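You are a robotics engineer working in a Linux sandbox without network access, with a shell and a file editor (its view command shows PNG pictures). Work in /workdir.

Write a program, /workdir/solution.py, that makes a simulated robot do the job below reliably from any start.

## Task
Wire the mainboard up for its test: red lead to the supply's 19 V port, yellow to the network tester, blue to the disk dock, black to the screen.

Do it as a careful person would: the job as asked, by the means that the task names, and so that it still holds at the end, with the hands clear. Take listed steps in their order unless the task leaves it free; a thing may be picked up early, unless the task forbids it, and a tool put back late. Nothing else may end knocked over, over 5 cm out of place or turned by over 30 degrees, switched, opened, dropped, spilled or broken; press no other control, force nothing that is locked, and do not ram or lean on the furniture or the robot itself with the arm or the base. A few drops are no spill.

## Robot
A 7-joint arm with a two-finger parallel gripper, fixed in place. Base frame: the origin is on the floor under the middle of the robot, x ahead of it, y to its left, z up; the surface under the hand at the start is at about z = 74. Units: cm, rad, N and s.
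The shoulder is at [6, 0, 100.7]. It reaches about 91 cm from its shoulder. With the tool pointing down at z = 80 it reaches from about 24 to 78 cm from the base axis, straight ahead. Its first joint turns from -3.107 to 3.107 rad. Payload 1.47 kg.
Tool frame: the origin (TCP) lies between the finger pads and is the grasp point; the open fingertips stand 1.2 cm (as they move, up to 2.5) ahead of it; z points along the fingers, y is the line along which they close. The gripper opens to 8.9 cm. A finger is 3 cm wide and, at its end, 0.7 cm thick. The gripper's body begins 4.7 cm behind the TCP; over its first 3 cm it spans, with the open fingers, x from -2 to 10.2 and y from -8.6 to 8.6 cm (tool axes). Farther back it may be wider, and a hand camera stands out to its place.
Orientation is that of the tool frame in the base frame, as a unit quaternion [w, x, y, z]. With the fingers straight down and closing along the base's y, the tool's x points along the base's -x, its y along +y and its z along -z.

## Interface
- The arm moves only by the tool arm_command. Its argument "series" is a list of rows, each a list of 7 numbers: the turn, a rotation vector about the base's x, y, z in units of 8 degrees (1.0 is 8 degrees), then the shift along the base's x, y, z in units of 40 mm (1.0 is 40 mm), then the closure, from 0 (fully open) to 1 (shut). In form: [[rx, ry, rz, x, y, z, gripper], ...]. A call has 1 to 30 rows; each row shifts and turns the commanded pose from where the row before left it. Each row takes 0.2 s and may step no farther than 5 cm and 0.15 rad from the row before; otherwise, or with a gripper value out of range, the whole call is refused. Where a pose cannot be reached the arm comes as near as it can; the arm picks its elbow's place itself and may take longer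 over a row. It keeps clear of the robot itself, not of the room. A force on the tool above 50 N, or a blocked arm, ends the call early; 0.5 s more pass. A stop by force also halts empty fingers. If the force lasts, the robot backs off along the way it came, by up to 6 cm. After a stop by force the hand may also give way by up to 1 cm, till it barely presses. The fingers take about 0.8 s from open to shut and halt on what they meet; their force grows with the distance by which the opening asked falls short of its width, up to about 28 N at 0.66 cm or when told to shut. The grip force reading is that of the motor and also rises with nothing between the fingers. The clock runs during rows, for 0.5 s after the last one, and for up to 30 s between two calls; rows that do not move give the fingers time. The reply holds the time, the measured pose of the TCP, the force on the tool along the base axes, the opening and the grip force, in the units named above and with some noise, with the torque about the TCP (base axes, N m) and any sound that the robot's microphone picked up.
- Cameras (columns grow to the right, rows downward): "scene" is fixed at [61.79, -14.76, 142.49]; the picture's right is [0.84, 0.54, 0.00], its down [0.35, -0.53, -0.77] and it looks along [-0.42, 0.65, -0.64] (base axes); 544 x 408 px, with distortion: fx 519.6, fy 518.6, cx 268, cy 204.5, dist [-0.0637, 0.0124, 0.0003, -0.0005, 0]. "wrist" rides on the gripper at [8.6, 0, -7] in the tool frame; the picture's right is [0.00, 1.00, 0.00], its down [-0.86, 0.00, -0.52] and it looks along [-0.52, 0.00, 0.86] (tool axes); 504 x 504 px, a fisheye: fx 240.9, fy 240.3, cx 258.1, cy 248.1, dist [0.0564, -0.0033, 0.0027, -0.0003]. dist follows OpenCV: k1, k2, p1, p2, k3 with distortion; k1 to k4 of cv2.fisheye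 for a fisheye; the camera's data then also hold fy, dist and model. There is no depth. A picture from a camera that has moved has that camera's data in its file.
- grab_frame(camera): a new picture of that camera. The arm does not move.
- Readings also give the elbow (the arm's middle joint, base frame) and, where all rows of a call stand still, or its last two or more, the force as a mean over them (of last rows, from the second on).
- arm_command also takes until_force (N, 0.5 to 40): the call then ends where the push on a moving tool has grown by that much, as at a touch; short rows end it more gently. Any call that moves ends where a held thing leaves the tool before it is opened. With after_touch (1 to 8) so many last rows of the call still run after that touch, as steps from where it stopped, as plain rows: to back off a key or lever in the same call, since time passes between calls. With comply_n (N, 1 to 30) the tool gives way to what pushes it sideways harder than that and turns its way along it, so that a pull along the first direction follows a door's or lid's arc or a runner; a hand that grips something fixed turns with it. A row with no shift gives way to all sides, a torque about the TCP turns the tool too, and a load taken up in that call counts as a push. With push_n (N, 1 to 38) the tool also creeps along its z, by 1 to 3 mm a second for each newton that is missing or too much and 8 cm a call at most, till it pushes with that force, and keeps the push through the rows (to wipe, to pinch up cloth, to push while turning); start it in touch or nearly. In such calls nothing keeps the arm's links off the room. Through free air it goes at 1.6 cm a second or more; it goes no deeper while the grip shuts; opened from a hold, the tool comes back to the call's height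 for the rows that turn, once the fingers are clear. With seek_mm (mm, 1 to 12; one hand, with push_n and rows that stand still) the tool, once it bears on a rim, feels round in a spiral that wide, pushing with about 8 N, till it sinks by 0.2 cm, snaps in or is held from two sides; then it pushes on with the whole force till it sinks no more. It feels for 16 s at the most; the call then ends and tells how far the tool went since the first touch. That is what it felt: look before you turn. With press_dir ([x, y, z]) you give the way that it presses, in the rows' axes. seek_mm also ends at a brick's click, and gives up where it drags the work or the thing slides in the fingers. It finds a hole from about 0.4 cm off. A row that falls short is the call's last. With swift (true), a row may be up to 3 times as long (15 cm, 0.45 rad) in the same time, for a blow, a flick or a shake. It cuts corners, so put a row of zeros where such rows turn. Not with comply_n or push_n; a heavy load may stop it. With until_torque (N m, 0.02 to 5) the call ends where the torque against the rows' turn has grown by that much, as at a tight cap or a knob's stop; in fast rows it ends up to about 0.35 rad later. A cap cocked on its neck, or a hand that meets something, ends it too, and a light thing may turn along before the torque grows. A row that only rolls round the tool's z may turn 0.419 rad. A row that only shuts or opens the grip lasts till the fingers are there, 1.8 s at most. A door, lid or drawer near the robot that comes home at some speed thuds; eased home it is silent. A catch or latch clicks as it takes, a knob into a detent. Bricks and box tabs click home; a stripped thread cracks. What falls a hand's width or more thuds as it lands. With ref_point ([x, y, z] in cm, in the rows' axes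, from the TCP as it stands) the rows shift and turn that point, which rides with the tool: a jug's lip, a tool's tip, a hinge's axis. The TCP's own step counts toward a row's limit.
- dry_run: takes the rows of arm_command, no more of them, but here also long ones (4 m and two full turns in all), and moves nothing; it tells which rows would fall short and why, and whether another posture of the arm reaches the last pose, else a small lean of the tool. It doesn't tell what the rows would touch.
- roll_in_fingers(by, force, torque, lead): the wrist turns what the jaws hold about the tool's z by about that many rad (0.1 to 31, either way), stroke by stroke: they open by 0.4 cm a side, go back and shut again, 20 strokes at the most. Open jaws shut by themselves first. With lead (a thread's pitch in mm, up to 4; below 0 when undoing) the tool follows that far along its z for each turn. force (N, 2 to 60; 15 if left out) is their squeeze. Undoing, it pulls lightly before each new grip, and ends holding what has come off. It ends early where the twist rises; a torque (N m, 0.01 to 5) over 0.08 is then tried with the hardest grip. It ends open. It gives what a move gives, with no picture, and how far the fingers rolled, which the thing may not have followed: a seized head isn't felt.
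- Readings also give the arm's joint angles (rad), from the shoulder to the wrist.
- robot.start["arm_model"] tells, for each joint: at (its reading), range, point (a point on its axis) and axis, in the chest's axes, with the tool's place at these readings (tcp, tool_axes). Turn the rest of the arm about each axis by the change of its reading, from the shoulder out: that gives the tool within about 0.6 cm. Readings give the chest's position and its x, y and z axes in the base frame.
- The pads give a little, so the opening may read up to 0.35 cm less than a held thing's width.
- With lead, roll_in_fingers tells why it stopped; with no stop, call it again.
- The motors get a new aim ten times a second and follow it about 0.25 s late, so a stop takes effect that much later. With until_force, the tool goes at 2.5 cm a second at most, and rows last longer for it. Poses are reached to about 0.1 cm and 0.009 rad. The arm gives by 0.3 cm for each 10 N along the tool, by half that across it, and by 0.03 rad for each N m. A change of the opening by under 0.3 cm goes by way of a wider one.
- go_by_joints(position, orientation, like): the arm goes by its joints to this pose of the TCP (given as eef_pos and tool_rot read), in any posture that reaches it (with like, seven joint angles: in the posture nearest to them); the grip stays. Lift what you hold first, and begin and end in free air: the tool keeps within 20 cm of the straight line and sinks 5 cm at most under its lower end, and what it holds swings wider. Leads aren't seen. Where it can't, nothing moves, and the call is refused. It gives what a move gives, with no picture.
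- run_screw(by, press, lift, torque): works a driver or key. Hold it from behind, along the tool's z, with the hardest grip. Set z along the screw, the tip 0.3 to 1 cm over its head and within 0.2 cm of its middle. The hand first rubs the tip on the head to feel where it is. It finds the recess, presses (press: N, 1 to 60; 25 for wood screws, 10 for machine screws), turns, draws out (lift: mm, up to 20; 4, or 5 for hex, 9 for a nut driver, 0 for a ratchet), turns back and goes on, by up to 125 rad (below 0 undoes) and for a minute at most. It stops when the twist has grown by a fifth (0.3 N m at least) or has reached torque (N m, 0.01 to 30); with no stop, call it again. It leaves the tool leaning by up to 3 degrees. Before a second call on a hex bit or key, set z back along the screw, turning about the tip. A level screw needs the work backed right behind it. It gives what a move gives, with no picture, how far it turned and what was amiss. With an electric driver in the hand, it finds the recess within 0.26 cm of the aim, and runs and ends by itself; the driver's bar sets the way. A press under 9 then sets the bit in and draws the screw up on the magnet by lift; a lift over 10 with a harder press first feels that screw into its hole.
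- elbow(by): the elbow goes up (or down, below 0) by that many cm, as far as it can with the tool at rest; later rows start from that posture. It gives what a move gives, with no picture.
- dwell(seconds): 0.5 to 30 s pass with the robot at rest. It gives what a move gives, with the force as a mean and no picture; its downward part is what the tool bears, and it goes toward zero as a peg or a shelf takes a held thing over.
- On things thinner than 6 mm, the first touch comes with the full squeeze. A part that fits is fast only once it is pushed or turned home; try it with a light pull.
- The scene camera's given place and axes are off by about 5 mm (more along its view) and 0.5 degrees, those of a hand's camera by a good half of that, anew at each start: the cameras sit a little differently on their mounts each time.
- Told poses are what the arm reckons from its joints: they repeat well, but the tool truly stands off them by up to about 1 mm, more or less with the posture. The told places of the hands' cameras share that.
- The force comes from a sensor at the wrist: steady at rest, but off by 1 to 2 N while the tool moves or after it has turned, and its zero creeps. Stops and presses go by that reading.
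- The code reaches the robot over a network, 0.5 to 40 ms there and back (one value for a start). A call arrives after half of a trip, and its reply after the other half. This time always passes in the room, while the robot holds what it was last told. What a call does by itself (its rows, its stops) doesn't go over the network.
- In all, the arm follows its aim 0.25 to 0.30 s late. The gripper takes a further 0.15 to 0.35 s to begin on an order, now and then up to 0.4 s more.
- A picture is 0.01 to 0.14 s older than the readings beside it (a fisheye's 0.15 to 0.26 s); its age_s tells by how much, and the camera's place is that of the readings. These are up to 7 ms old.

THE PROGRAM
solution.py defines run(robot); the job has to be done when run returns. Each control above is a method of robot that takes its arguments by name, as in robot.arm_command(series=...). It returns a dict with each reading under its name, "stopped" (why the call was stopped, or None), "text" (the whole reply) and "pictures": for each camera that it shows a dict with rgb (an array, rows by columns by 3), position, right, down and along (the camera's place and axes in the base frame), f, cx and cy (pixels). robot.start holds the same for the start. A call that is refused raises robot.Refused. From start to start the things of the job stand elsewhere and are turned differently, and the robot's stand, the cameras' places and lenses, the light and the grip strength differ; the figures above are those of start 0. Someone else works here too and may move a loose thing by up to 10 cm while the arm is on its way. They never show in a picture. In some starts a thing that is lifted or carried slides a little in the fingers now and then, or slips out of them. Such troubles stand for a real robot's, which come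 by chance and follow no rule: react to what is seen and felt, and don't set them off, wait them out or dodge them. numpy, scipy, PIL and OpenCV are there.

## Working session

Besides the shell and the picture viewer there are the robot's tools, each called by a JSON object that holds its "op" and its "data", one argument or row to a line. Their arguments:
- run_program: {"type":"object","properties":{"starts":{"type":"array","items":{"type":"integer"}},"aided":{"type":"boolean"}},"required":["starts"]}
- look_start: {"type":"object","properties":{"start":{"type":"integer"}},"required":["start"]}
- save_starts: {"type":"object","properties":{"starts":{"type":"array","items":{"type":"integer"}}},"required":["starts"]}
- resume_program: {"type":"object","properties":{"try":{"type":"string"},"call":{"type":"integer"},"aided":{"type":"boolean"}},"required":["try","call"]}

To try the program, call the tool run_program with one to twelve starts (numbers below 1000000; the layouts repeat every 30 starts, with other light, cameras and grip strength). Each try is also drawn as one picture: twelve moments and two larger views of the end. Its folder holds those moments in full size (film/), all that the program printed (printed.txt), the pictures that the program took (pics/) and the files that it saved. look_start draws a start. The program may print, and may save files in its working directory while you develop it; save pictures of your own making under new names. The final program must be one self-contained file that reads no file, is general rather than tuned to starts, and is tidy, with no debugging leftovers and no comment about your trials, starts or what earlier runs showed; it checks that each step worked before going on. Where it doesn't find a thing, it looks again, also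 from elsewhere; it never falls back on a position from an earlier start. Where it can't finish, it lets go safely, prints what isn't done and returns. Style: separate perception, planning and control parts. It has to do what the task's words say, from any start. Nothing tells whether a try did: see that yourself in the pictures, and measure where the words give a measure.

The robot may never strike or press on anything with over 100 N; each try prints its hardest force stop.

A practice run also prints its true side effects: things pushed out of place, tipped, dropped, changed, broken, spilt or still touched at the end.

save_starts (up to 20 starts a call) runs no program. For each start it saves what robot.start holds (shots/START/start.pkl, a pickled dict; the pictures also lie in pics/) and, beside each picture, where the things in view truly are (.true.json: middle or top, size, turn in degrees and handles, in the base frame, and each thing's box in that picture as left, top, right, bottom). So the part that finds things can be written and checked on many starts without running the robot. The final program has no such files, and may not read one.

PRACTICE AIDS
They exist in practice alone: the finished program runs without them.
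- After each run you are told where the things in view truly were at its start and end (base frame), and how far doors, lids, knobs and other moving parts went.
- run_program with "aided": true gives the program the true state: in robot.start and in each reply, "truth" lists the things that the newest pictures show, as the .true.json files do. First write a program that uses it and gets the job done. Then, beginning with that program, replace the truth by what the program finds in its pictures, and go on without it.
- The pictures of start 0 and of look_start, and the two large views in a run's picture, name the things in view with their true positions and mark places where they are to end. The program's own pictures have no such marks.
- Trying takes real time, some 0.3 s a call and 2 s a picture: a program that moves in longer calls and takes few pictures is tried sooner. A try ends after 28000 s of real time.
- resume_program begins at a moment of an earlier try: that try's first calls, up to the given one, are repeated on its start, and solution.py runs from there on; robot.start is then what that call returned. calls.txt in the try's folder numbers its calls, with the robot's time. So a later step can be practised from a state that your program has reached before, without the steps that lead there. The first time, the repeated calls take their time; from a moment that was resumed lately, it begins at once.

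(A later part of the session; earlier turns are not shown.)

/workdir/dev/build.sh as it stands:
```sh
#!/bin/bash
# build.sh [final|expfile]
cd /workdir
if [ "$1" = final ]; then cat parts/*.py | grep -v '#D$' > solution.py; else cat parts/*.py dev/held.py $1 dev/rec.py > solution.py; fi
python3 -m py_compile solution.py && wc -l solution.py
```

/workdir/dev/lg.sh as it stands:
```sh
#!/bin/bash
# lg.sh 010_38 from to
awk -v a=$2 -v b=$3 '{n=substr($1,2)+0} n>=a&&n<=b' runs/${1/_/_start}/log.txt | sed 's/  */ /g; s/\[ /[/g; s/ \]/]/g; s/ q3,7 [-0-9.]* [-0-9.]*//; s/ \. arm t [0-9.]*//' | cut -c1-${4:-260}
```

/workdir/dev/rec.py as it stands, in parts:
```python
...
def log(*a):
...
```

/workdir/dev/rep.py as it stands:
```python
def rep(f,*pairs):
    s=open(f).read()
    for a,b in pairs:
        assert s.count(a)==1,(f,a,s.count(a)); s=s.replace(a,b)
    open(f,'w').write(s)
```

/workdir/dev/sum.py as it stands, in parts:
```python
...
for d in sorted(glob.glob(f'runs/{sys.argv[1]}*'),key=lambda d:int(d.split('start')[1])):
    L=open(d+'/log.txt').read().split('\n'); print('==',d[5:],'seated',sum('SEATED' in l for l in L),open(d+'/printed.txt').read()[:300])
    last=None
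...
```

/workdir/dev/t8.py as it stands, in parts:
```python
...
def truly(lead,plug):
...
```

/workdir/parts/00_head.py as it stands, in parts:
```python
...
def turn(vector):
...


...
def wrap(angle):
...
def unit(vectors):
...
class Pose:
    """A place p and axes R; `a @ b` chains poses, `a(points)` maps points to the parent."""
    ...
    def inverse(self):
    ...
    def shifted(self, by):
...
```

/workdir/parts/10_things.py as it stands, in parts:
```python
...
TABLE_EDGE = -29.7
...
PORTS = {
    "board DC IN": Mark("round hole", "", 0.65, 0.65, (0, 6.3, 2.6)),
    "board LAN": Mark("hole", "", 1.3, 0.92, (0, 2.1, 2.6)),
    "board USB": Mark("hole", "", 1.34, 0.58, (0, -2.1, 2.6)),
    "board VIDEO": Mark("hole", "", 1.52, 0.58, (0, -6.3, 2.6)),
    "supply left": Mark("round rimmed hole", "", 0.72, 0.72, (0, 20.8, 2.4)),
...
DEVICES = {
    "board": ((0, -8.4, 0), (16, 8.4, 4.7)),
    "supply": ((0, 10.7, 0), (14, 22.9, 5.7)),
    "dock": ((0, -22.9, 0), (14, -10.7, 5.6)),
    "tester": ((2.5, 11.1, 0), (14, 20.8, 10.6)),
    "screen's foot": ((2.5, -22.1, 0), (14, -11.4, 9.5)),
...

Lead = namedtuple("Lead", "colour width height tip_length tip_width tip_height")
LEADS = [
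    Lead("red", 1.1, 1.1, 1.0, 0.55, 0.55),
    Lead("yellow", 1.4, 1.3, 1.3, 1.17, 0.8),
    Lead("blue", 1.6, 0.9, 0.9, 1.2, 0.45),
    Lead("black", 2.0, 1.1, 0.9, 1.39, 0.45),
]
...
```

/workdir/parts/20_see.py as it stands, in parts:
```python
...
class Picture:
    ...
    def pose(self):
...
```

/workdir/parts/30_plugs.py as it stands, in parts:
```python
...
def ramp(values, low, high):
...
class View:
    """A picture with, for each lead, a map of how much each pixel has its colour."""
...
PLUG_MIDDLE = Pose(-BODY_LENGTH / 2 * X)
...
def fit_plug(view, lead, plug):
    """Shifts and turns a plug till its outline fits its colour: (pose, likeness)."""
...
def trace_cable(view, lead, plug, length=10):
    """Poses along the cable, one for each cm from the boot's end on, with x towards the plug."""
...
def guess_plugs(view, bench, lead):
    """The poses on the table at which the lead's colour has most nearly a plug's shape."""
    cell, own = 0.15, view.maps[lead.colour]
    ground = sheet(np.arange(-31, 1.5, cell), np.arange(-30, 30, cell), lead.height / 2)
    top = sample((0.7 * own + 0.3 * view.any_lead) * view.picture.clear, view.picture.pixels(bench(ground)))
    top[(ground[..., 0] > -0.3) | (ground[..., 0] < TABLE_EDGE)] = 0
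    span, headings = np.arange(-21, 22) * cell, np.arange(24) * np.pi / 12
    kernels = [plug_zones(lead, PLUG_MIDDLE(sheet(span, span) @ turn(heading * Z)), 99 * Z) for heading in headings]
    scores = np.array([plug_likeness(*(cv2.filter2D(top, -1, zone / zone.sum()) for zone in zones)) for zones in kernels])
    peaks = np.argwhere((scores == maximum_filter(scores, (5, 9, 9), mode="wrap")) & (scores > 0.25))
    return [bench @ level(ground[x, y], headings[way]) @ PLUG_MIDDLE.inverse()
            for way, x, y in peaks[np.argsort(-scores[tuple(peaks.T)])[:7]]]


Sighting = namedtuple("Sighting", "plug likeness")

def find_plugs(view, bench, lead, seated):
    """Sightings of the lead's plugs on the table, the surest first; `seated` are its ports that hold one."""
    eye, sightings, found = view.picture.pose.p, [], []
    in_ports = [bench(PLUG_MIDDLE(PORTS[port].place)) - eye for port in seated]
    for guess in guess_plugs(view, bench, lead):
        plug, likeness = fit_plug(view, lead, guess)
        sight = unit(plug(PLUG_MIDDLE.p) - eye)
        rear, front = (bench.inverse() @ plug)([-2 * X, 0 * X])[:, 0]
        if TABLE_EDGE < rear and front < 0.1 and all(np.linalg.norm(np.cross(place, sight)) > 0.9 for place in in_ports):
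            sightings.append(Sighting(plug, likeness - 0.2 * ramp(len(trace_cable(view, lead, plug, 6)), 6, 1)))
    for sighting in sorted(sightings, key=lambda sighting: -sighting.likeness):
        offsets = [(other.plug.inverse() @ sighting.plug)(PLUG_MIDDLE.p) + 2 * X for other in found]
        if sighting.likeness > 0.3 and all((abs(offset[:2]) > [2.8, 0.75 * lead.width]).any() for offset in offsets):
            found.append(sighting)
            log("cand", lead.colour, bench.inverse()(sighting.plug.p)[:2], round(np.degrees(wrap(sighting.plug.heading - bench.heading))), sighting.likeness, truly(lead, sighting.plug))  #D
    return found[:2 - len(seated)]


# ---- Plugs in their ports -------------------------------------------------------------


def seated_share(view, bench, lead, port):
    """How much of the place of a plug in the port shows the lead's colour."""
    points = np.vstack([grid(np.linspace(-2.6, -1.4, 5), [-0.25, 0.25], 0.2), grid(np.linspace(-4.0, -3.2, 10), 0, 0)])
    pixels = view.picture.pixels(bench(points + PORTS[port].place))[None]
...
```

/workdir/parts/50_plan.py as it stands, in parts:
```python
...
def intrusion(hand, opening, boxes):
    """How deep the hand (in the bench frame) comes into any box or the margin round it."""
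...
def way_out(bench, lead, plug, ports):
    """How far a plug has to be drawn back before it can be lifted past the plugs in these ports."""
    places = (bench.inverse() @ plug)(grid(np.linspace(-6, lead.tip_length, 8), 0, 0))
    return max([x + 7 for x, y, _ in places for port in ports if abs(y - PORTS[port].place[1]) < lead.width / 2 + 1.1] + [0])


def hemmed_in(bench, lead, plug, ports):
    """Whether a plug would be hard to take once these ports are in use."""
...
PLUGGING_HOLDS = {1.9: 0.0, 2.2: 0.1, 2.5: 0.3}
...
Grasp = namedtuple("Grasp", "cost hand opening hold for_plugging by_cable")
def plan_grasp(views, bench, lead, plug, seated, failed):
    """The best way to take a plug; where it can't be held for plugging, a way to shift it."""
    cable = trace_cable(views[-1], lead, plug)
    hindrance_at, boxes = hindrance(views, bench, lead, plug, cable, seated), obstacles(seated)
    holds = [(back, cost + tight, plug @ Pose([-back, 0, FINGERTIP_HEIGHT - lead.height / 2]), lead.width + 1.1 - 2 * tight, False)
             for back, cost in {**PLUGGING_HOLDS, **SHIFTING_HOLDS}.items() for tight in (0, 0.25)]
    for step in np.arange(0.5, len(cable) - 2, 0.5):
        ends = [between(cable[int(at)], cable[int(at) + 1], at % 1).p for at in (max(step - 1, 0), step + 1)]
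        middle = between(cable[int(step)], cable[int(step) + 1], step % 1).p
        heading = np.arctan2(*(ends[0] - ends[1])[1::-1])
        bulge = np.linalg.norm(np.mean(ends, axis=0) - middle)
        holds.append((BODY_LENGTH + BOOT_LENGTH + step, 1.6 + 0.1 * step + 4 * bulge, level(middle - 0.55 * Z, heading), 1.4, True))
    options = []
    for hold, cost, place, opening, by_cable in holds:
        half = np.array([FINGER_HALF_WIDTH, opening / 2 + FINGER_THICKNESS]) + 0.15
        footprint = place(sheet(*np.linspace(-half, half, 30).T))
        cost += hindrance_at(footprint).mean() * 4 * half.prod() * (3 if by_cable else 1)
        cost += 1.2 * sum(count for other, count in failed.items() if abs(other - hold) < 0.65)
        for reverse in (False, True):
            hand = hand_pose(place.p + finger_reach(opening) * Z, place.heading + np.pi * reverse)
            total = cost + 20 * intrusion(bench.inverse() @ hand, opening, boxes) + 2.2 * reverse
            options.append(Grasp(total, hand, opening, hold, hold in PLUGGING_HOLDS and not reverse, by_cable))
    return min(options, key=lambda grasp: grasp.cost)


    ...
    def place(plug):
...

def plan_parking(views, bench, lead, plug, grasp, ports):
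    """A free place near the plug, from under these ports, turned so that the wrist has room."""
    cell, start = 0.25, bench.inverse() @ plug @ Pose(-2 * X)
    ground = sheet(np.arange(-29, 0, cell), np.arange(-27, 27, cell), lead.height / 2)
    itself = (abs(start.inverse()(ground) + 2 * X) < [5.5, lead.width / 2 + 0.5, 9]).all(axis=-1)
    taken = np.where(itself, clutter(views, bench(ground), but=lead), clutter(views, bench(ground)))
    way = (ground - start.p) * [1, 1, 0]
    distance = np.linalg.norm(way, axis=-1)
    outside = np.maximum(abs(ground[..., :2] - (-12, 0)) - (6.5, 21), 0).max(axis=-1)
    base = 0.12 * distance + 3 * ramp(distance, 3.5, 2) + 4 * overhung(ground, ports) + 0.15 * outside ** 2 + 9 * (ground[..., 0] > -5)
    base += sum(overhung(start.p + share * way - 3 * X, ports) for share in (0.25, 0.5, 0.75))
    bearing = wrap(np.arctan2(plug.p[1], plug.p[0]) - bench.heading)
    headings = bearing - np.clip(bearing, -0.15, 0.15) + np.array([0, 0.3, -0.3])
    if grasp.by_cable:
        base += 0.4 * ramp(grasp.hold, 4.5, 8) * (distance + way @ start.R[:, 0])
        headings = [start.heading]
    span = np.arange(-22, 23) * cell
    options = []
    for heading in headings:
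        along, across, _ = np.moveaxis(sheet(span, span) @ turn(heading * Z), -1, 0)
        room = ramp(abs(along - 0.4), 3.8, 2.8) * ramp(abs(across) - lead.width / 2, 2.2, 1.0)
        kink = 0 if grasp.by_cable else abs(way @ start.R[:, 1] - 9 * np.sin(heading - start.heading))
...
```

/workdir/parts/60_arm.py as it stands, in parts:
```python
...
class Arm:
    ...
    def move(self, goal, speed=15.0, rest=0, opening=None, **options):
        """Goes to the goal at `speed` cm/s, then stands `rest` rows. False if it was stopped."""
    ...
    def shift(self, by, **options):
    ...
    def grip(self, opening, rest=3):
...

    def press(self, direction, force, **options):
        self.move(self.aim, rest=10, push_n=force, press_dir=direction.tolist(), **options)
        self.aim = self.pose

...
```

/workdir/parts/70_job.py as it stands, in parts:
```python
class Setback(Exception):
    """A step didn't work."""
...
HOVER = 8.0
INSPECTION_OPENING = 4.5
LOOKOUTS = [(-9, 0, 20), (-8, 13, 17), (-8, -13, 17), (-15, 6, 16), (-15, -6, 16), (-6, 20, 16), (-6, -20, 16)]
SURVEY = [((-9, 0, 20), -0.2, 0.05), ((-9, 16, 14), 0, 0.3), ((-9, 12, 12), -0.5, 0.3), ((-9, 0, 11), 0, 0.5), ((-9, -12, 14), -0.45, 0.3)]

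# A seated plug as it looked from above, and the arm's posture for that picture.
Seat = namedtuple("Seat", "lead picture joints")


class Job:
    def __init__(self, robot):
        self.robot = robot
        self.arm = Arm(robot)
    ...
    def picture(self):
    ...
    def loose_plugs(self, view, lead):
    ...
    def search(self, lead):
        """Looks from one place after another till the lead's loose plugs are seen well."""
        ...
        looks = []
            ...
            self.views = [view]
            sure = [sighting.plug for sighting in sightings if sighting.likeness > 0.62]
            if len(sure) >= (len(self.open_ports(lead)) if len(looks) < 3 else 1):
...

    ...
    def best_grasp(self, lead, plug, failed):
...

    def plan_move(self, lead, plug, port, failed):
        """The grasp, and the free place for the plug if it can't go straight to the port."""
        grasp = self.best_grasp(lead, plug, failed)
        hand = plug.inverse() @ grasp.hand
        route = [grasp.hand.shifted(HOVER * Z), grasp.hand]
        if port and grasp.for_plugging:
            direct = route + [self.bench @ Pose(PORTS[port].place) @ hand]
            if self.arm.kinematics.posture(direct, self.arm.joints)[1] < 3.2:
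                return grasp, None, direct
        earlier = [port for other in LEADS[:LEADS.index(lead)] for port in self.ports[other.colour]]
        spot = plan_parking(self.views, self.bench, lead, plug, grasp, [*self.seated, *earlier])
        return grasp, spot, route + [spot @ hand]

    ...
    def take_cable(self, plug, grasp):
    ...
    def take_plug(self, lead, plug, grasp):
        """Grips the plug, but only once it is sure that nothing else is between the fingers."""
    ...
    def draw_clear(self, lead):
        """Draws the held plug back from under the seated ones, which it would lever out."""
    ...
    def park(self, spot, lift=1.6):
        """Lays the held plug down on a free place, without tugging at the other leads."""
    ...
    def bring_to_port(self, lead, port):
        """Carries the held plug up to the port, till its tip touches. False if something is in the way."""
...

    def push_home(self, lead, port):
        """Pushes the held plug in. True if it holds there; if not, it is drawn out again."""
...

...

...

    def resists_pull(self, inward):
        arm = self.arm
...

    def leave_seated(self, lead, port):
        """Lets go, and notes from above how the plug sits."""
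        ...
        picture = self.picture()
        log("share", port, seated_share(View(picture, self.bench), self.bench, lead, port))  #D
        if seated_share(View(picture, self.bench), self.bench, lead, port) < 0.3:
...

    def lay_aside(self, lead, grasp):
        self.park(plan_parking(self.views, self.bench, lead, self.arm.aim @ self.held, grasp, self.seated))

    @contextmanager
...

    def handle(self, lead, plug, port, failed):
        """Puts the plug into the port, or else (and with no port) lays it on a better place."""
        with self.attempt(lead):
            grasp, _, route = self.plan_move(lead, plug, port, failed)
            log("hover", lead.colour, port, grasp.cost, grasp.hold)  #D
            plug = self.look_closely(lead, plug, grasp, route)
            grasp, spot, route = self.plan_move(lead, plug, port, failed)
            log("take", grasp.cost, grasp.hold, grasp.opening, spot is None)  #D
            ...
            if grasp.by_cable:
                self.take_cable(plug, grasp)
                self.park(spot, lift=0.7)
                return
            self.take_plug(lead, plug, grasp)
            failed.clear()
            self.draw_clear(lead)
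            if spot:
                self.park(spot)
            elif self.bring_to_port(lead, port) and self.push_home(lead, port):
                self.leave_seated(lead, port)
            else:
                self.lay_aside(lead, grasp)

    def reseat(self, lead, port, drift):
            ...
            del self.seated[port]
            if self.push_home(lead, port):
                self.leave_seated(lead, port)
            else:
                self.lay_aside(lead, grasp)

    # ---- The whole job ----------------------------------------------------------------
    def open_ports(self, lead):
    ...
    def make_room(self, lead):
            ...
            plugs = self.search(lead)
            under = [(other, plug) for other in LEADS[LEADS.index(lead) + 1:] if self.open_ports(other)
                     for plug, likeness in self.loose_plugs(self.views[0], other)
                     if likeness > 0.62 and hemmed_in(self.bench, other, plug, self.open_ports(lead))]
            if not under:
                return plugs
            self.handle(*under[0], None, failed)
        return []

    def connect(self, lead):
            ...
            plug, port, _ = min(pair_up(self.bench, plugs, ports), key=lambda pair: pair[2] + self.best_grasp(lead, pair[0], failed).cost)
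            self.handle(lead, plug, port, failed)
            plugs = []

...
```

View /workdir/v/a.png

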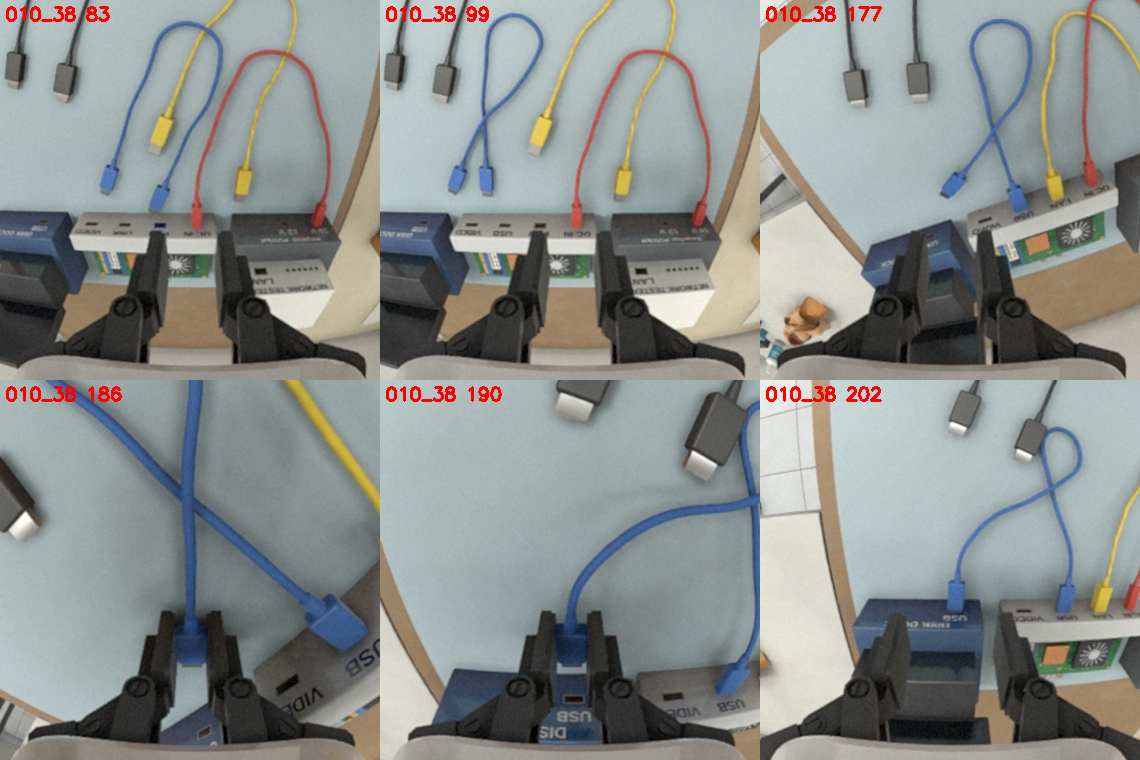

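```bash
cd /workdir && dev/lg.sh 010_40 46 51;  dev/lg.sh 010_40 73 78; grep '^\[1[89][0-9]\]    \.' runs/010_start38/log.txt | sed 's/.* F /F /' | cut -c1-90 | sed -n 3,12p; python3 - <<'E'
import re,glob,numpy as np
# force after the seek, and where snaps were heard
F=[];W={}
for f in glob.glob('runs/0[01][089]*/log.txt'):
    for l in open(f):
        if 'seek_mm' in l: F.append([float(x) for x in re.search(r' F \[(.*?)\]',l)[1].split()]+['snap' in l])
        if 'heard' in l:
            k=(l[l.index('heard'):].strip()[:30],'seek' if 'seek_mm' in l else 'until' if 'until' in l else 'other'); W[k]=W.get(k,0)+1
F=np.array(F); print(len(F),np.percentile(F[F[:,3]>0],[0,10,50,90,100],axis=0)); print(W)
E
```

```text
[46] d [2.5 -0. 0.] p [67.17 3.47 78.67] F [1.5 0.1 -0.7] M [0.01 -0.06 0.01] w 1.07 {'until_force': 5} stopped in row 12: force
[46] touch -0.355
[47] d [0. 0. 0.] p [67.76 3.5 78.72] F [-7.3 0. 1.8] M [-0.02 -0.09 0.] w 1.07 {'push_n': 15, 'seek_mm': 6} the tool went since the first touch: [0.32, 0.33, 0.01] | heard: snap | stopped in row 10: it sank and bears again, or is held from two sides
[47] seek 0.073 snap
[48] d [0. 0. 0.] p [67.76 3.5 78.72] F [1.3 0.2 -0.1] M [0.01 -0.11 0.01] w 1.07 
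[49] d [-0.14 0. 0.] p [67.75 3.49 78.71] F [5.8 1. -1.2] M [0.03 -0.14 0.03] w 1.07 
[49] pull 4.482
[50] d [0.14 -0. 0.] p [67.75 3.49 78.72] F [-0. 0.1 1.] M [-0.04 -0.11 0.01] w 1.07 
[50] SEATED board DC IN [-0.08 0.042 0.014]
[51] d [0. 0. 0.] p [67.73 3.5 78.7] F [-0.2 0.3 0.6] M [-0.04 -0.04 -0.01] w 1.85 
[73] d [2.5 -0. 0.] p [66.81 17.98 78.55] F [0.6 0.8 -0.3] M [-0.04 0.11 0.02] w 1.12 {'until_force': 5} stopped in row 10: force
[73] touch 0.023
[74] d [0. 0. 0.] p [67.88 18. 78.64] F [-7.3 -0.7 1.6] M [0.05 -0.01 0.01] w 1.07 {'push_n': 15, 'seek_mm': 6} the tool went since the first touch: [0.46, 0.5, 0.06] | heard: snap | stopped in row 10: it sank and bears again, or is held from two sides
[74] seek 0.069 snap
[75] d [0. 0. 0.] p [67.88 18. 78.64] F [0.1 0.2 -1.] M [0.01 -0.04 0.02] w 1.07 
[76] d [-0.14 0. 0.] p [67.87 18. 78.63] F [2.3 1. -1.5] M [0.02 -0.11 0.03] w 1.07 
[76] pull 2.191
[77] d [0.14 -0. 0.] p [67.88 18. 78.64] F [-0. 0.1 0.] M [-0.03 -0.01 0.01] w 1.07 
[77] SEATED supply left [-0.069 0.02 0.011]
[78] d [0. 0. 0.] p [67.88 18. 78.64] F [-0.1 -0. -0.2] M [0.01 -0.04 0.] w 1.85 
F [-0.4  0.2 -0.3] M [-0.03 -0.06  0.  ] w 2.74 q3,7 0.269 -2.007 {'until_force': 3} 
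F [-0.3  0.1 -0.2] M [-0.01 -0.03  0.  ] w 1.59 q3,7 0.269 -2.007  
F [-0.2  0.1 -0.2] M [-0.01 -0.04  0.  ] w 1.59 q3,7 0.269 -2.007  
F [-0.1  0.2 -0.5] M [-0.02 -0.01  0.  ] w 1.59 q3,7 0.297 -2.021  
F [ 2.8  3.3 -2.5] M [-0.49  0.46 -0.03] w 1.59 q3,7 0.45 -2.964  
F [ 2.8  3.  -2.4] M [-0.46  0.42 -0.04] w 1.59 q3,7 0.433 -2.943  
F [ 2.7  3.7 -2.5] M [-0.54  0.43 -0.03] w 1.59 q3,7 0.424 -2.95  
F [0.4 0.1 0.1] M [ 0.06 -0.04  0.01] w 1.59 q3,7 0.421 -2.955 {'until_force': 5} stopped 
F [-8.1 -0.   0.3] M [ 0.16 -0.13 -0.07] w 1.59 q3,7 0.424 -2.983 {'push_n': 15, 'seek_mm'
F [-19.2  -0.2   4.2] M [ 0.08 -0.08 -0.11] w 1.59 q3,7 0.419 -2.988 {'push_n': 22} 
206 [[-8.7  -1.7  -0.6   1.  ]
 [-8.   -0.5   0.4   1.  ]
 [-7.6   0.2   1.4   1.  ]
 [-7.1   0.9   2.08  1.  ]
 [-6.6   1.7   2.8   1.  ]]
{('heard: snap | stopped in row 1', 'seek'): 202, ('heard: snap | stops so far: 1,', 'seek'): 1, ('heard: snap', 'other'): 1}
```

```bash
cd /workdir && python3 - <<'E'
import re,glob,numpy as np
n=0;tot=0
for f in sorted(glob.glob('runs/0[01][089]*/log.txt')):
    last=-9
    for l in open(f):
        if '   . ' not in l or 'push_n' in l: continue
        F=np.array(re.search(r' F \[(.*?)\]',l)[1].split(),float); d=np.array(re.search(r' d \[(.*?)\]',l)[1].split(),float); i=int(l[1:l.index(']')]); tot+=1
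        if np.linalg.norm(F)>3.2 and (np.linalg.norm(d)>0.5 or 'go_' in l):
            n+=1
            if i-last>3 and n<70: print(f[5:-8],re.sub(r'\s+',' ',l)[:170])
            last=i
print(n,tot)
E
```

```text
008_start4 [37] . go_ t 64.1 d [0. 0. 0.] p [50.76 13.08 92.06] F [ 3. -1.8 -0.8] M [0.28 0.45 0.01] w 1.88 q3,7 -0.087 -2.773 
008_start4 [88] . go_ t 142.9 d [0. 0. 0.] p [47.13 13.84 89.57] F [-4.3 2.5 0.7] M [-0.38 -0.65 0. ] w 2.48 q3,7 -0.469 2.89 
008_start4 [103] . go_ t 169.2 d [0. 0. 0.] p [50.76 8.34 92.05] F [ 3.5 -2.1 -0.7] M [0.3 0.51 0.01] w 2.24 q3,7 -0.094 -2.868 
008_start4 [130] . go_ t 214.8 d [0. 0. 0.] p [ 53.77 -11.88 89.54] F [-3.3 2.1 0.7] M [-0.31 -0.49 -0.01] w 2.44 q3,7 -0.307 2.847 
008_start4 [244] . go_ t 378.1 d [0. 0. 0.] p [52.75 11.21 93.02] F [ 3.3 -2. -0.4] M [0.3 0.48 0.01] w 2.48 q3,7 0.119 -2.805 
009_start10 [146] . go_ t 218.2 d [0. 0. 0.] p [55.43 -3.26 89.39] F [-2.8 -0.5 -2.5] M [ 0.1 -0.4 -0.02] w 2.48 q3,7 -0.298 2.841 
009_start12 [17] . arm t 25.5 d [ 0. -0. -4.65] p [58.03 4.63 84.72] F [ 2.8 -1.2 -1.3] M [ 0.19 0.39 -0.01] w 2.53 q3,7 -0.677 2.667 
009_start12 [33] . go_ t 58.4 d [0. 0. 0.] p [58.69 9.08 89.41] F [-3.7 1.6 1.7] M [-0.25 -0.55 0.03] w 2.44 q3,7 0.314 -2.777 
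009_start12 [82] . go_ t 137.6 d [0. 0. 0.] p [58.68 -0.98 89.39] F [ 4. -2.2 -1.9] M [ 0.35 0.62 -0.04] w 2.53 q3,7 -0.538 2.662 
009_start12 [202] . go_ t 318.8 d [0. 0. 0.] p [56.68 10.24 90.9 ] F [-3.3 1.6 1.3] M [-0.25 -0.47 0.02] w 2.39 q3,7 0.065 -2.838 
009_start12 [206] . arm t 325.6 d [ 0. 0. -4.75] p [ 49.4 -17.51 84.66] F [ 2.7 -1.2 -1.6] M [ 0.21 0.38 -0.01] w 2.6 q3,7 -0.321 -0.176 
009_start12 [215] . go_ t 337.3 d [0. 0. 0.] p [56.67 10.36 90.86] F [-3. 1.7 1. ] M [-0.25 -0.45 0.02] w 2.53 q3,7 0.051 -2.843 
009_start12 [235] . go_ t 364.2 d [0. 0. 0.] p [ 49.37 -17.39 89.38] F [ 4. -1.8 -2.1] M [ 0.28 0.61 -0.04] w 2.53 q3,7 -0.351 -0.148 
009_start12 [267] . go_ t 406.6 d [0. 0. 0.] p [ 49.39 -17.46 89.37] F [ 3.8 -2. -1.6] M [ 0.31 0.58 -0.04] w 2.53 q3,7 -0.356 -0.164 
009_start12 [280] . go_ t 422.0 d [0. 0. 0.] p [ 49.38 -17.46 89.42] F [ 3.9 -1.9 -1.5] M [ 0.3 0.59 -0.03] w 2.53 q3,7 -0.344 -0.155 
009_start12 [293] . go_ t 438.9 d [0. 0. 0.] p [ 49.31 -17.4 89.41] F [ 4. -1.8 -1.8] M [ 0.29 0.59 -0.03] w 2.53 q3,7 -0.346 -0.154 
009_start14 [4] . arm t 7.8 d [ 0. 16. -6.] p [56.14 24.2 87.96] F [1.3 2.3 2.4] M [-0.32 0.32 -0.15] w 8.88 q3,7 -0.435 -2.576 
009_start14 [8] . arm t 11.9 d [ -0. -12. -1.] p [56.14 8.04 85.02] F [1.4 1.8 2.4] M [-0.28 0.37 -0.2 ] w 8.88 q3,7 -0.538 -2.672 
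009_start14 [128] . go_ t 198.9 d [0. 0. 0.] p [53.7 0.91 89.44] F [-1.8 -5.2 -4.6] M [ 0.84 -0.32 0.1 ] w 2.48 q3,7 -0.806 2.826 
009_start14 [153] . go_ t 242.1 d [0. 0. 0.] p [55.64 -4.74 89.48] F [1.8 4.7 3.8] M [-0.74 0.31 -0.08] w 2.44 q3,7 0.538 -2.866 
009_start14 [178] . go_ t 284.6 d [0. 0. 0.] p [ 58.74 -15.25 89.48] F [-1.5 -4.7 -4.2] M [ 0.76 -0.25 0.09] w 2.39 q3,7 -0.278 2.789 
009_start14 [228] . go_ t 363.0 d [0. 0. 0.] p [57.71 16.2 92.93] F [1.9 4.7 3.4] M [-0.76 0.35 -0.12] w 2.52 q3,7 0.091 -2.735 
009_start15 [157] . arm t 250.2 d [-0. 0. -4.85] p [60.33 -7.45 84.73] F [ 2.6 -2.1 -0.2] M [0.31 0.45 0.02] w 2.73 q3,7 -0.248 2.967 
010_start38 [1] . go_ t 2.8 d [0. 0. 0.] p [61.09 8.05 93.94] F [ 1.8 2.2 -1.5] M [-0.35 0.28 -0.03] w 8.88 q3,7 -0.178 -2.761 
010_start38 [8] . arm t 9.9 d [ -0. -12. -1.] p [61.07 8.08 85.04] F [ 3.4 1.8 -1. ] M [-0.28 0.35 -0.15] w 8.88 q3,7 -0.246 -2.637 
010_start38 [13] . go_ t 14.5 d [0. 0. 0.] p [60.71 18.07 91.94] F [ 2.6 2.5 -1.6] M [-0.38 0.4 -0.04] w 8.88 q3,7 0.04 -2.731 
010_start38 [42] . arm t 64.9 d [ 0. 0. -3.1] p [63.41 27.9 78.53] F [ 1.9 2.3 -1.2] M [-0.33 0.3 -0.03] w 1.11 q3,7 0.103 -2.594 
010_start38 [178] . go_ t 280.0 d [0. 0. 0.] p [63.67 -0.78 89.39] F [-3.5 -3.4 2.3] M [ 0.53 -0.56 0.02] w 2.52 q3,7 0.281 -1.958 
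010_start38 [188] . arm t 296.1 d [-1.34 -5.47 0. ] p [63.42 -6.17 81.78] F [ 2.8 3.3 -2.5] M [-0.49 0.46 -0.03] w 1.59 q3,7 0.45 -2.964 
010_start38 [243] . go_ t 398.4 d [0. 0. 0.] p [54.8 -1.13 89.41] F [-6. -5.9 3.4] M [ 0.91 -0.96 0.07] w 2.48 q3,7 -0.052 2.532 
010_start38 [253] . arm t 415.5 d [ 0.65 -5.23 0. ] p [54.59 -7.06 78.52] F [ 2.4 2.3 -0.9] M [-0.33 0.39 -0.01] w 2.0 q3,7 -0.133 3.03 {'until_force': 5} 
010_start38 [285] . go_ t 467.4 d [0. 0. 0.] p [ 63.68 -12.43 89.42] F [ 4.7 5.2 -3.2] M [-0.79 0.79 -0.01] w 4.48 q3,7 0.75 -3.014 
010_start38 [290] . go_ t 471.3 d [0. 0. 0.] p [64.45 -6.12 89.65] F [ 4.9 5.6 -3. ] M [-0.85 0.83 0.01] w 4.48 q3,7 0.511 -2.993 
010_start38 [299] . go_ t 490.4 d [0. 0. 0.] p [63.74 5.01 89.42] F [ 4.7 5.4 -3. ] M [-0.82 0.81 -0.01] w 4.48 q3,7 0.25 -2.923 
010_start38 [304] . go_ t 493.9 d [0. 0. 0.] p [63.72 9.35 89.45] F [ 4.5 5.2 -3.2] M [-0.81 0.78 -0.02] w 4.48 q3,7 0.122 -2.861 
010_start38 [308] . go_ t 496.6 d [0. 0. 0.] p [63.73 13.46 89.43] F [ 4.7 5.4 -2.8] M [-0.83 0.78 -0.03] w 4.48 q3,7 0.147 -2.808 
010_start38 [312] . go_ t 499.5 d [0. 0. 0.] p [63.53 20.39 86.33] F [ 5.2 4.8 -3.1] M [-0.74 0.86 -0.02] w 4.48 q3,7 0.072 -2.731 
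010_start40 [650] . arm t 1029.0 d [-0.13 3.37 0. ] p [66.81 9.25 78.37] F [-4.2 3.7 0.5] M [0.04 0.05 0.19] w 1.52 q3,7 -0.492 0.892 {'until_force': 5} stopped in row 8: force 
74 6891
```

```bash
cd /workdir && python3 - <<'E'
exec(open('dev/rep.py').read())
rep('parts/10_things.py',('''Lead = namedtuple''','''
def in_device(places, margin):
    """Whether places on the mat lie within a margin of where a device stands."""
    boxes = np.array(list(DEVICES.values()))[..., :2]
    places = np.asarray(places)[..., None, :2]
    return ((places > boxes[:, 0] - margin) & (places < boxes[:, 1] + margin)).all(axis=-1).any(axis=-1)


Lead = namedtuple'''))
s=open('parts/30_plugs.py').read()
a=s.index('def find_plugs'); b=s.index('# ---- Plugs in their ports')
s=s[:a]+'''def find_plugs(view, bench, lead, seated):
    """Sightings of the lead's plugs on the table, the surest first; `seated` are its ports that hold one."""
    eye = view.picture.pose.p

    def sight(guess):
        plug, likeness = fit_plug(view, lead, guess)
        return Sighting(plug, likeness - 0.2 * ramp(len(trace_cable(view, lead, plug, 6)), 6, 1))

    def is_loose(plug):
        middle = plug(PLUG_MIDDLE.p)
        past_seated = [np.cross(bench(PLUG_MIDDLE(PORTS[port].place)) - eye, unit(middle - eye)) for port in seated]
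        ends = (bench.inverse() @ plug)([-2 * X, lead.tip_length * X])
        return ends[0, 0] > TABLE_EDGE and not in_device(ends, -0.5).any() and all(np.linalg.norm(miss) > 0.9 for miss in past_seated)

    distinct = []
    for sighting in sorted(map(sight, guess_plugs(view, bench, lead)), key=lambda sighting: -sighting.likeness):
        offsets = [(other.plug.inverse() @ sighting.plug)(PLUG_MIDDLE.p) + 2 * X for other in distinct]
        if sighting.likeness > 0.33 and all((abs(offset[:2]) > [2.8, 0.75 * lead.width]).any() for offset in offsets):
            distinct.append(sighting)
            is_loose(sighting.plug) and log("cand", lead.colour, bench.inverse()(sighting.plug.p)[:2], round(np.degrees(wrap(sighting.plug.heading - bench.heading))), sighting.likeness, truly(lead, sighting.plug))  #D
    return [sighting for sighting in distinct if is_loose(sighting.plug)][:2 - len(seated)]


'''+s[b:]
open('parts/30_plugs.py','w').write(s)
rep('parts/30_plugs.py',('np.arange(-31, 1.5, cell)','np.arange(-31, 4, cell)'),('top[(ground[..., 0] > -0.3) |','top[in_device(ground, 0.15) |'))
rep('parts/50_plan.py',
('''    """How far a plug has to be drawn back before it can be lifted past the plugs in these ports."""''','''    """How far a plug has to be drawn back to be clear of the devices and of the plugs in these ports."""'''),
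('''    return max([x + 7 for x, y, _ in places for port in ports if abs(y - PORTS[port].place[1]) < lead.width / 2 + 1.1] + [0])''',
'''    under = [x + 7 for x, y, _ in places for port in ports if abs(y - PORTS[port].place[1]) < lead.width / 2 + 1.1]
    return max(under + [places[:, 0].max() + 1])'''),
('''            total = cost + 20 * intrusion(bench.inverse() @ hand, opening, boxes) + 2.2 * reverse
            options.append(Grasp(total, hand, opening, hold, hold in PLUGGING_HOLDS and not reverse, by_cable))
    return min(options, key=lambda grasp: grasp.cost)''',
'''            depth = intrusion(bench.inverse() @ hand, opening, boxes)
            total = cost + 20 * depth + 2.2 * reverse if depth < 0.3 else np.inf
            options.append(Grasp(total, hand, opening, hold, hold in PLUGGING_HOLDS and not reverse, by_cable))
    return min(options, key=lambda grasp: grasp.cost)'''),
('''def plan_parking(views, bench, lead, plug, grasp, ports):
    """A free place near the plug, from under these ports, turned so that the wrist has room."""''',
'''def plan_parking(views, bench, lead, plug, grasp, ports, twins):
    """A free place near the plug: from under these ports, on its own side of the lead's other
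    plug, and turned so that the wrist has room."""'''),
('''    bearing = wrap(''','''    for twin in twins:
        side = bench.inverse()(twin(-2 * X))[1]
        base += 4 * ramp((ground[..., 1] - side) * np.sign(start.p[1] - side), 2.5, 0)
    bearing = wrap('''),
)
rep('parts/60_arm.py',('''    def press(self, direction, force, **options):
        self.move(self.aim, rest=10, push_n=force, press_dir=direction.tolist(), **options)
''','''    def press(self, direction, force, goal=None, **options):
        """Pushes with a force, on the way to a goal if there is one, and eases off again."""
        if self.move(goal or self.aim, speed=0.2, rest=8, push_n=force, press_dir=direction.tolist(), **options):
            self.move(self.aim, rest=6, push_n=1, press_dir=direction.tolist())
'''))
rep('parts/70_job.py',
('''Seat = namedtuple("Seat", "lead picture joints")
''','''Seat = namedtuple("Seat", "lead picture joints")

# What is to be done with a loose plug: its port (None to move it out of the way), the lead's
# other loose plug if there is one, and how often each hold has been tried in vain.
Errand = namedtuple("Errand", "lead port twins failed")
'''),
('''    def plan_move(self, lead, plug, port, failed):
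        """The grasp, and the free place for the plug if it can't go straight to the port."""
        grasp = self.best_grasp(lead, plug, failed)
''','''    def free_place(self, errand, plug, grasp):
        earlier = [port for other in LEADS[:LEADS.index(errand.lead)] for port in self.ports[other.colour]]
        return plan_parking(self.views, self.bench, errand.lead, plug, grasp, [*self.seated, *earlier], errand.twins)

    def plan_move(self, errand, plug):
        """The grasp, the free place for the plug if it can't go straight to the port, and the hand's route."""
        grasp = self.best_grasp(errand.lead, plug, errand.failed)
        if np.isinf(grasp.cost):
            raise Setback("there is no room for the hand")
'''),
('''        if port and grasp.for_plugging:
            direct = route + [self.bench @ Pose(PORTS[port].place) @ hand]''','''        if errand.port and grasp.for_plugging:
            direct = route + [self.bench @ Pose(PORTS[errand.port].place) @ hand]'''),
('''        earlier = [port for other in LEADS[:LEADS.index(lead)] for port in self.ports[other.colour]]
        spot = plan_parking(self.views, self.bench, lead, plug, grasp, [*self.seated, *earlier])
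''','''        spot = self.free_place(errand, plug, grasp)
'''),
('''    def lay_aside(self, lead, grasp):
        self.park(plan_parking(self.views, self.bench, lead, self.arm.aim @ self.held, grasp, self.seated))
''','''    def lay_aside(self, errand, grasp):
        self.park(self.free_place(errand, self.arm.aim @ self.held, grasp))
'''),
('''    def handle(self, lead, plug, port, failed):
        """Puts the plug into the port, or else (and with no port) lays it on a better place."""
''','''    def handle(self, errand, plug):
        """Puts the plug into its port, or else lays it on a better place."""
        lead, port, _, failed = errand
'''),
('grasp, _, route = self.plan_move(lead, plug, port, failed)','grasp, _, route = self.plan_move(errand, plug)'),
('grasp, spot, route = self.plan_move(lead, plug, port, failed)','grasp, spot, route = self.plan_move(errand, plug)'),
('''                self.take_cable(plug, grasp)
                self.park(spot, lift=0.7)
                return
            self.take_plug(lead, plug, grasp)
            failed.clear()
            self.draw_clear(lead)
            if spot:
                self.park(spot)
            elif self.bring_to_port(lead, port) and self.push_home(lead, port):
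                self.leave_seated(lead, port)
            else:
                self.lay_aside(lead, grasp)
''','''                self.take_cable(plug, grasp)
            else:
                self.take_plug(lead, plug, grasp)
                failed.clear()
            self.draw_clear(lead)
            if spot:
                self.park(spot, lift=0.7 if grasp.by_cable else 1.6)
            elif self.bring_to_port(lead, port) and self.push_home(lead, port):
                self.leave_seated(lead, port)
            else:
                self.lay_aside(errand, grasp)
'''),
('''            if self.push_home(lead, port):
                self.leave_seated(lead, port)
            else:
                self.lay_aside(lead, grasp)
''','''            if self.push_home(lead, port, latched=True):
                self.leave_seated(lead, port)
            else:
                self.lay_aside(Errand(lead, port, [], Counter()), grasp)
'''),
('''            under = [(other, plug) for other in LEADS[LEADS.index(lead) + 1:] if self.open_ports(other)
                     for plug, likeness in self.loose_plugs(self.views[0], other)
                     if likeness > 0.62 and hemmed_in(self.bench, other, plug, self.open_ports(lead))]
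            if not under:
                return plugs
            self.handle(*under[0], None, failed)
''','''            later = {other: [plug for plug, likeness in self.loose_plugs(self.views[0], other) if likeness > SURE]
                     for other in LEADS[LEADS.index(lead) + 1:] if self.open_ports(other)}
            under = [(other, plug) for other in later for plug in later[other] if hemmed_in(self.bench, other, plug, self.open_ports(lead))]
            if not under:
                return plugs
            other, plug = under[0]
            self.handle(Errand(other, None, [twin for twin in later[other] if twin is not plug], failed), plug)
'''),
('sighting.likeness > 0.62','sighting.likeness > SURE'),
('INSPECTION_OPENING = 4.5\n','INSPECTION_OPENING = 4.5\nSURE = 0.62\n'),
('            self.handle(lead, plug, port, failed)\n','            self.handle(Errand(lead, port, [twin for twin in plugs if twin is not plug], failed), plug)\n'),
)
s=open('parts/70_job.py').read()
a=s.index('    def push_home'); b=s.index('    def resists_pull')
s=s[:a]+'''    def push_home(self, lead, port, latched=False):
        """Pushes the held plug in, rocking it if need be. True if it holds; if not, it is drawn out again.

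        A plug snaps as it comes home, unless it is `latched` already."""
        arm, inward = self.arm, self.bench.R[:, 0]
        home = self.bench @ Pose(PORTS[port].place)

        def gap():
            return (home.p - arm.pose(self.held.p)) @ inward

        def is_home():
            return "snap" in arm.sounds or (latched and gap() < 0.3)

        log("touch", gap() - lead.tip_length)  #D
        arm.press(inward, 15, seek_mm=6)
        log("seek", gap(), arm.sounds)  #D
        for force, rock in ((20, 0), (12, -0.17), (12, 0.26)):
            if is_home() or gap() > lead.tip_length - 0.25:
                break
            arm.press(inward, force, home @ Pose(R=turn(rock * Y)) @ home.inverse() @ arm.aim)
            log("NOTE rock", rock, gap(), arm.sounds, self.picture() and truly(lead, home))  #D
        arm.grip(0)
        if is_home() and self.resists_pull(inward):
            log("SEATED", port, (home.inverse() @ arm.pose @ self.held).p)  #D
            return True
        log("NOTE push failed", port)  #D
        arm.shift(-(4 + PORTS[port].place[0]) * inward, speed=2)
        return False

'''+s[b:]
s=s.replace('''log("share", port, seated_share(View(picture, self.bench), self.bench, lead, port))''','''log("share", port, seated_share(View(picture, self.bench), self.bench, lead, port), truly(lead, self.bench @ Pose(PORTS[port].place)))''')
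open('parts/70_job.py','w').write(s)
E
cat > dev/exp4.py <<'E'

# ---- experiment: plugs gripped with a pitch error (first attempt at each port)
_tp=Job.take_plug; _h=Job.handle
def _handle(self,errand,plug):
    self._port=errand.port; _h(self,errand,plug); self._port=None
_done=set()
def _take(self,lead,plug,grasp):
    if self._port and grasp.for_plugging and self._port not in _done:
        k=int(abs(self.bench.p[0])*1000)%4
        a=np.radians([12,-8,17,-13][(len(_done)+len(_done)//4+k)%4]); _done.add(self._port)
        c=Pose(grasp.hand([0,0,2.5]),plug.R)
        grasp=grasp._replace(hand=(c@Pose(R=turn(-a*Y))@c.inverse()@grasp.hand).shifted((1.3*abs(np.sin(a))-0.08)*Z))
        log('NOTE pitch',self._port,round(np.degrees(a)))
    _tp(self,lead,plug,grasp)
Job.take_plug=_take; Job.handle=_handle
E
sed -i "s/,open(d+'\/printed.txt').read()\[:300\])/,[l for l in open(d+'\/printed.txt') if l[:3] not in('Don','The')][:3])/; /w\[1\]=='inspect'/d" dev/sum.py; dev/build.sh dev/exp4.py
```

```text
1328 solution.py
```

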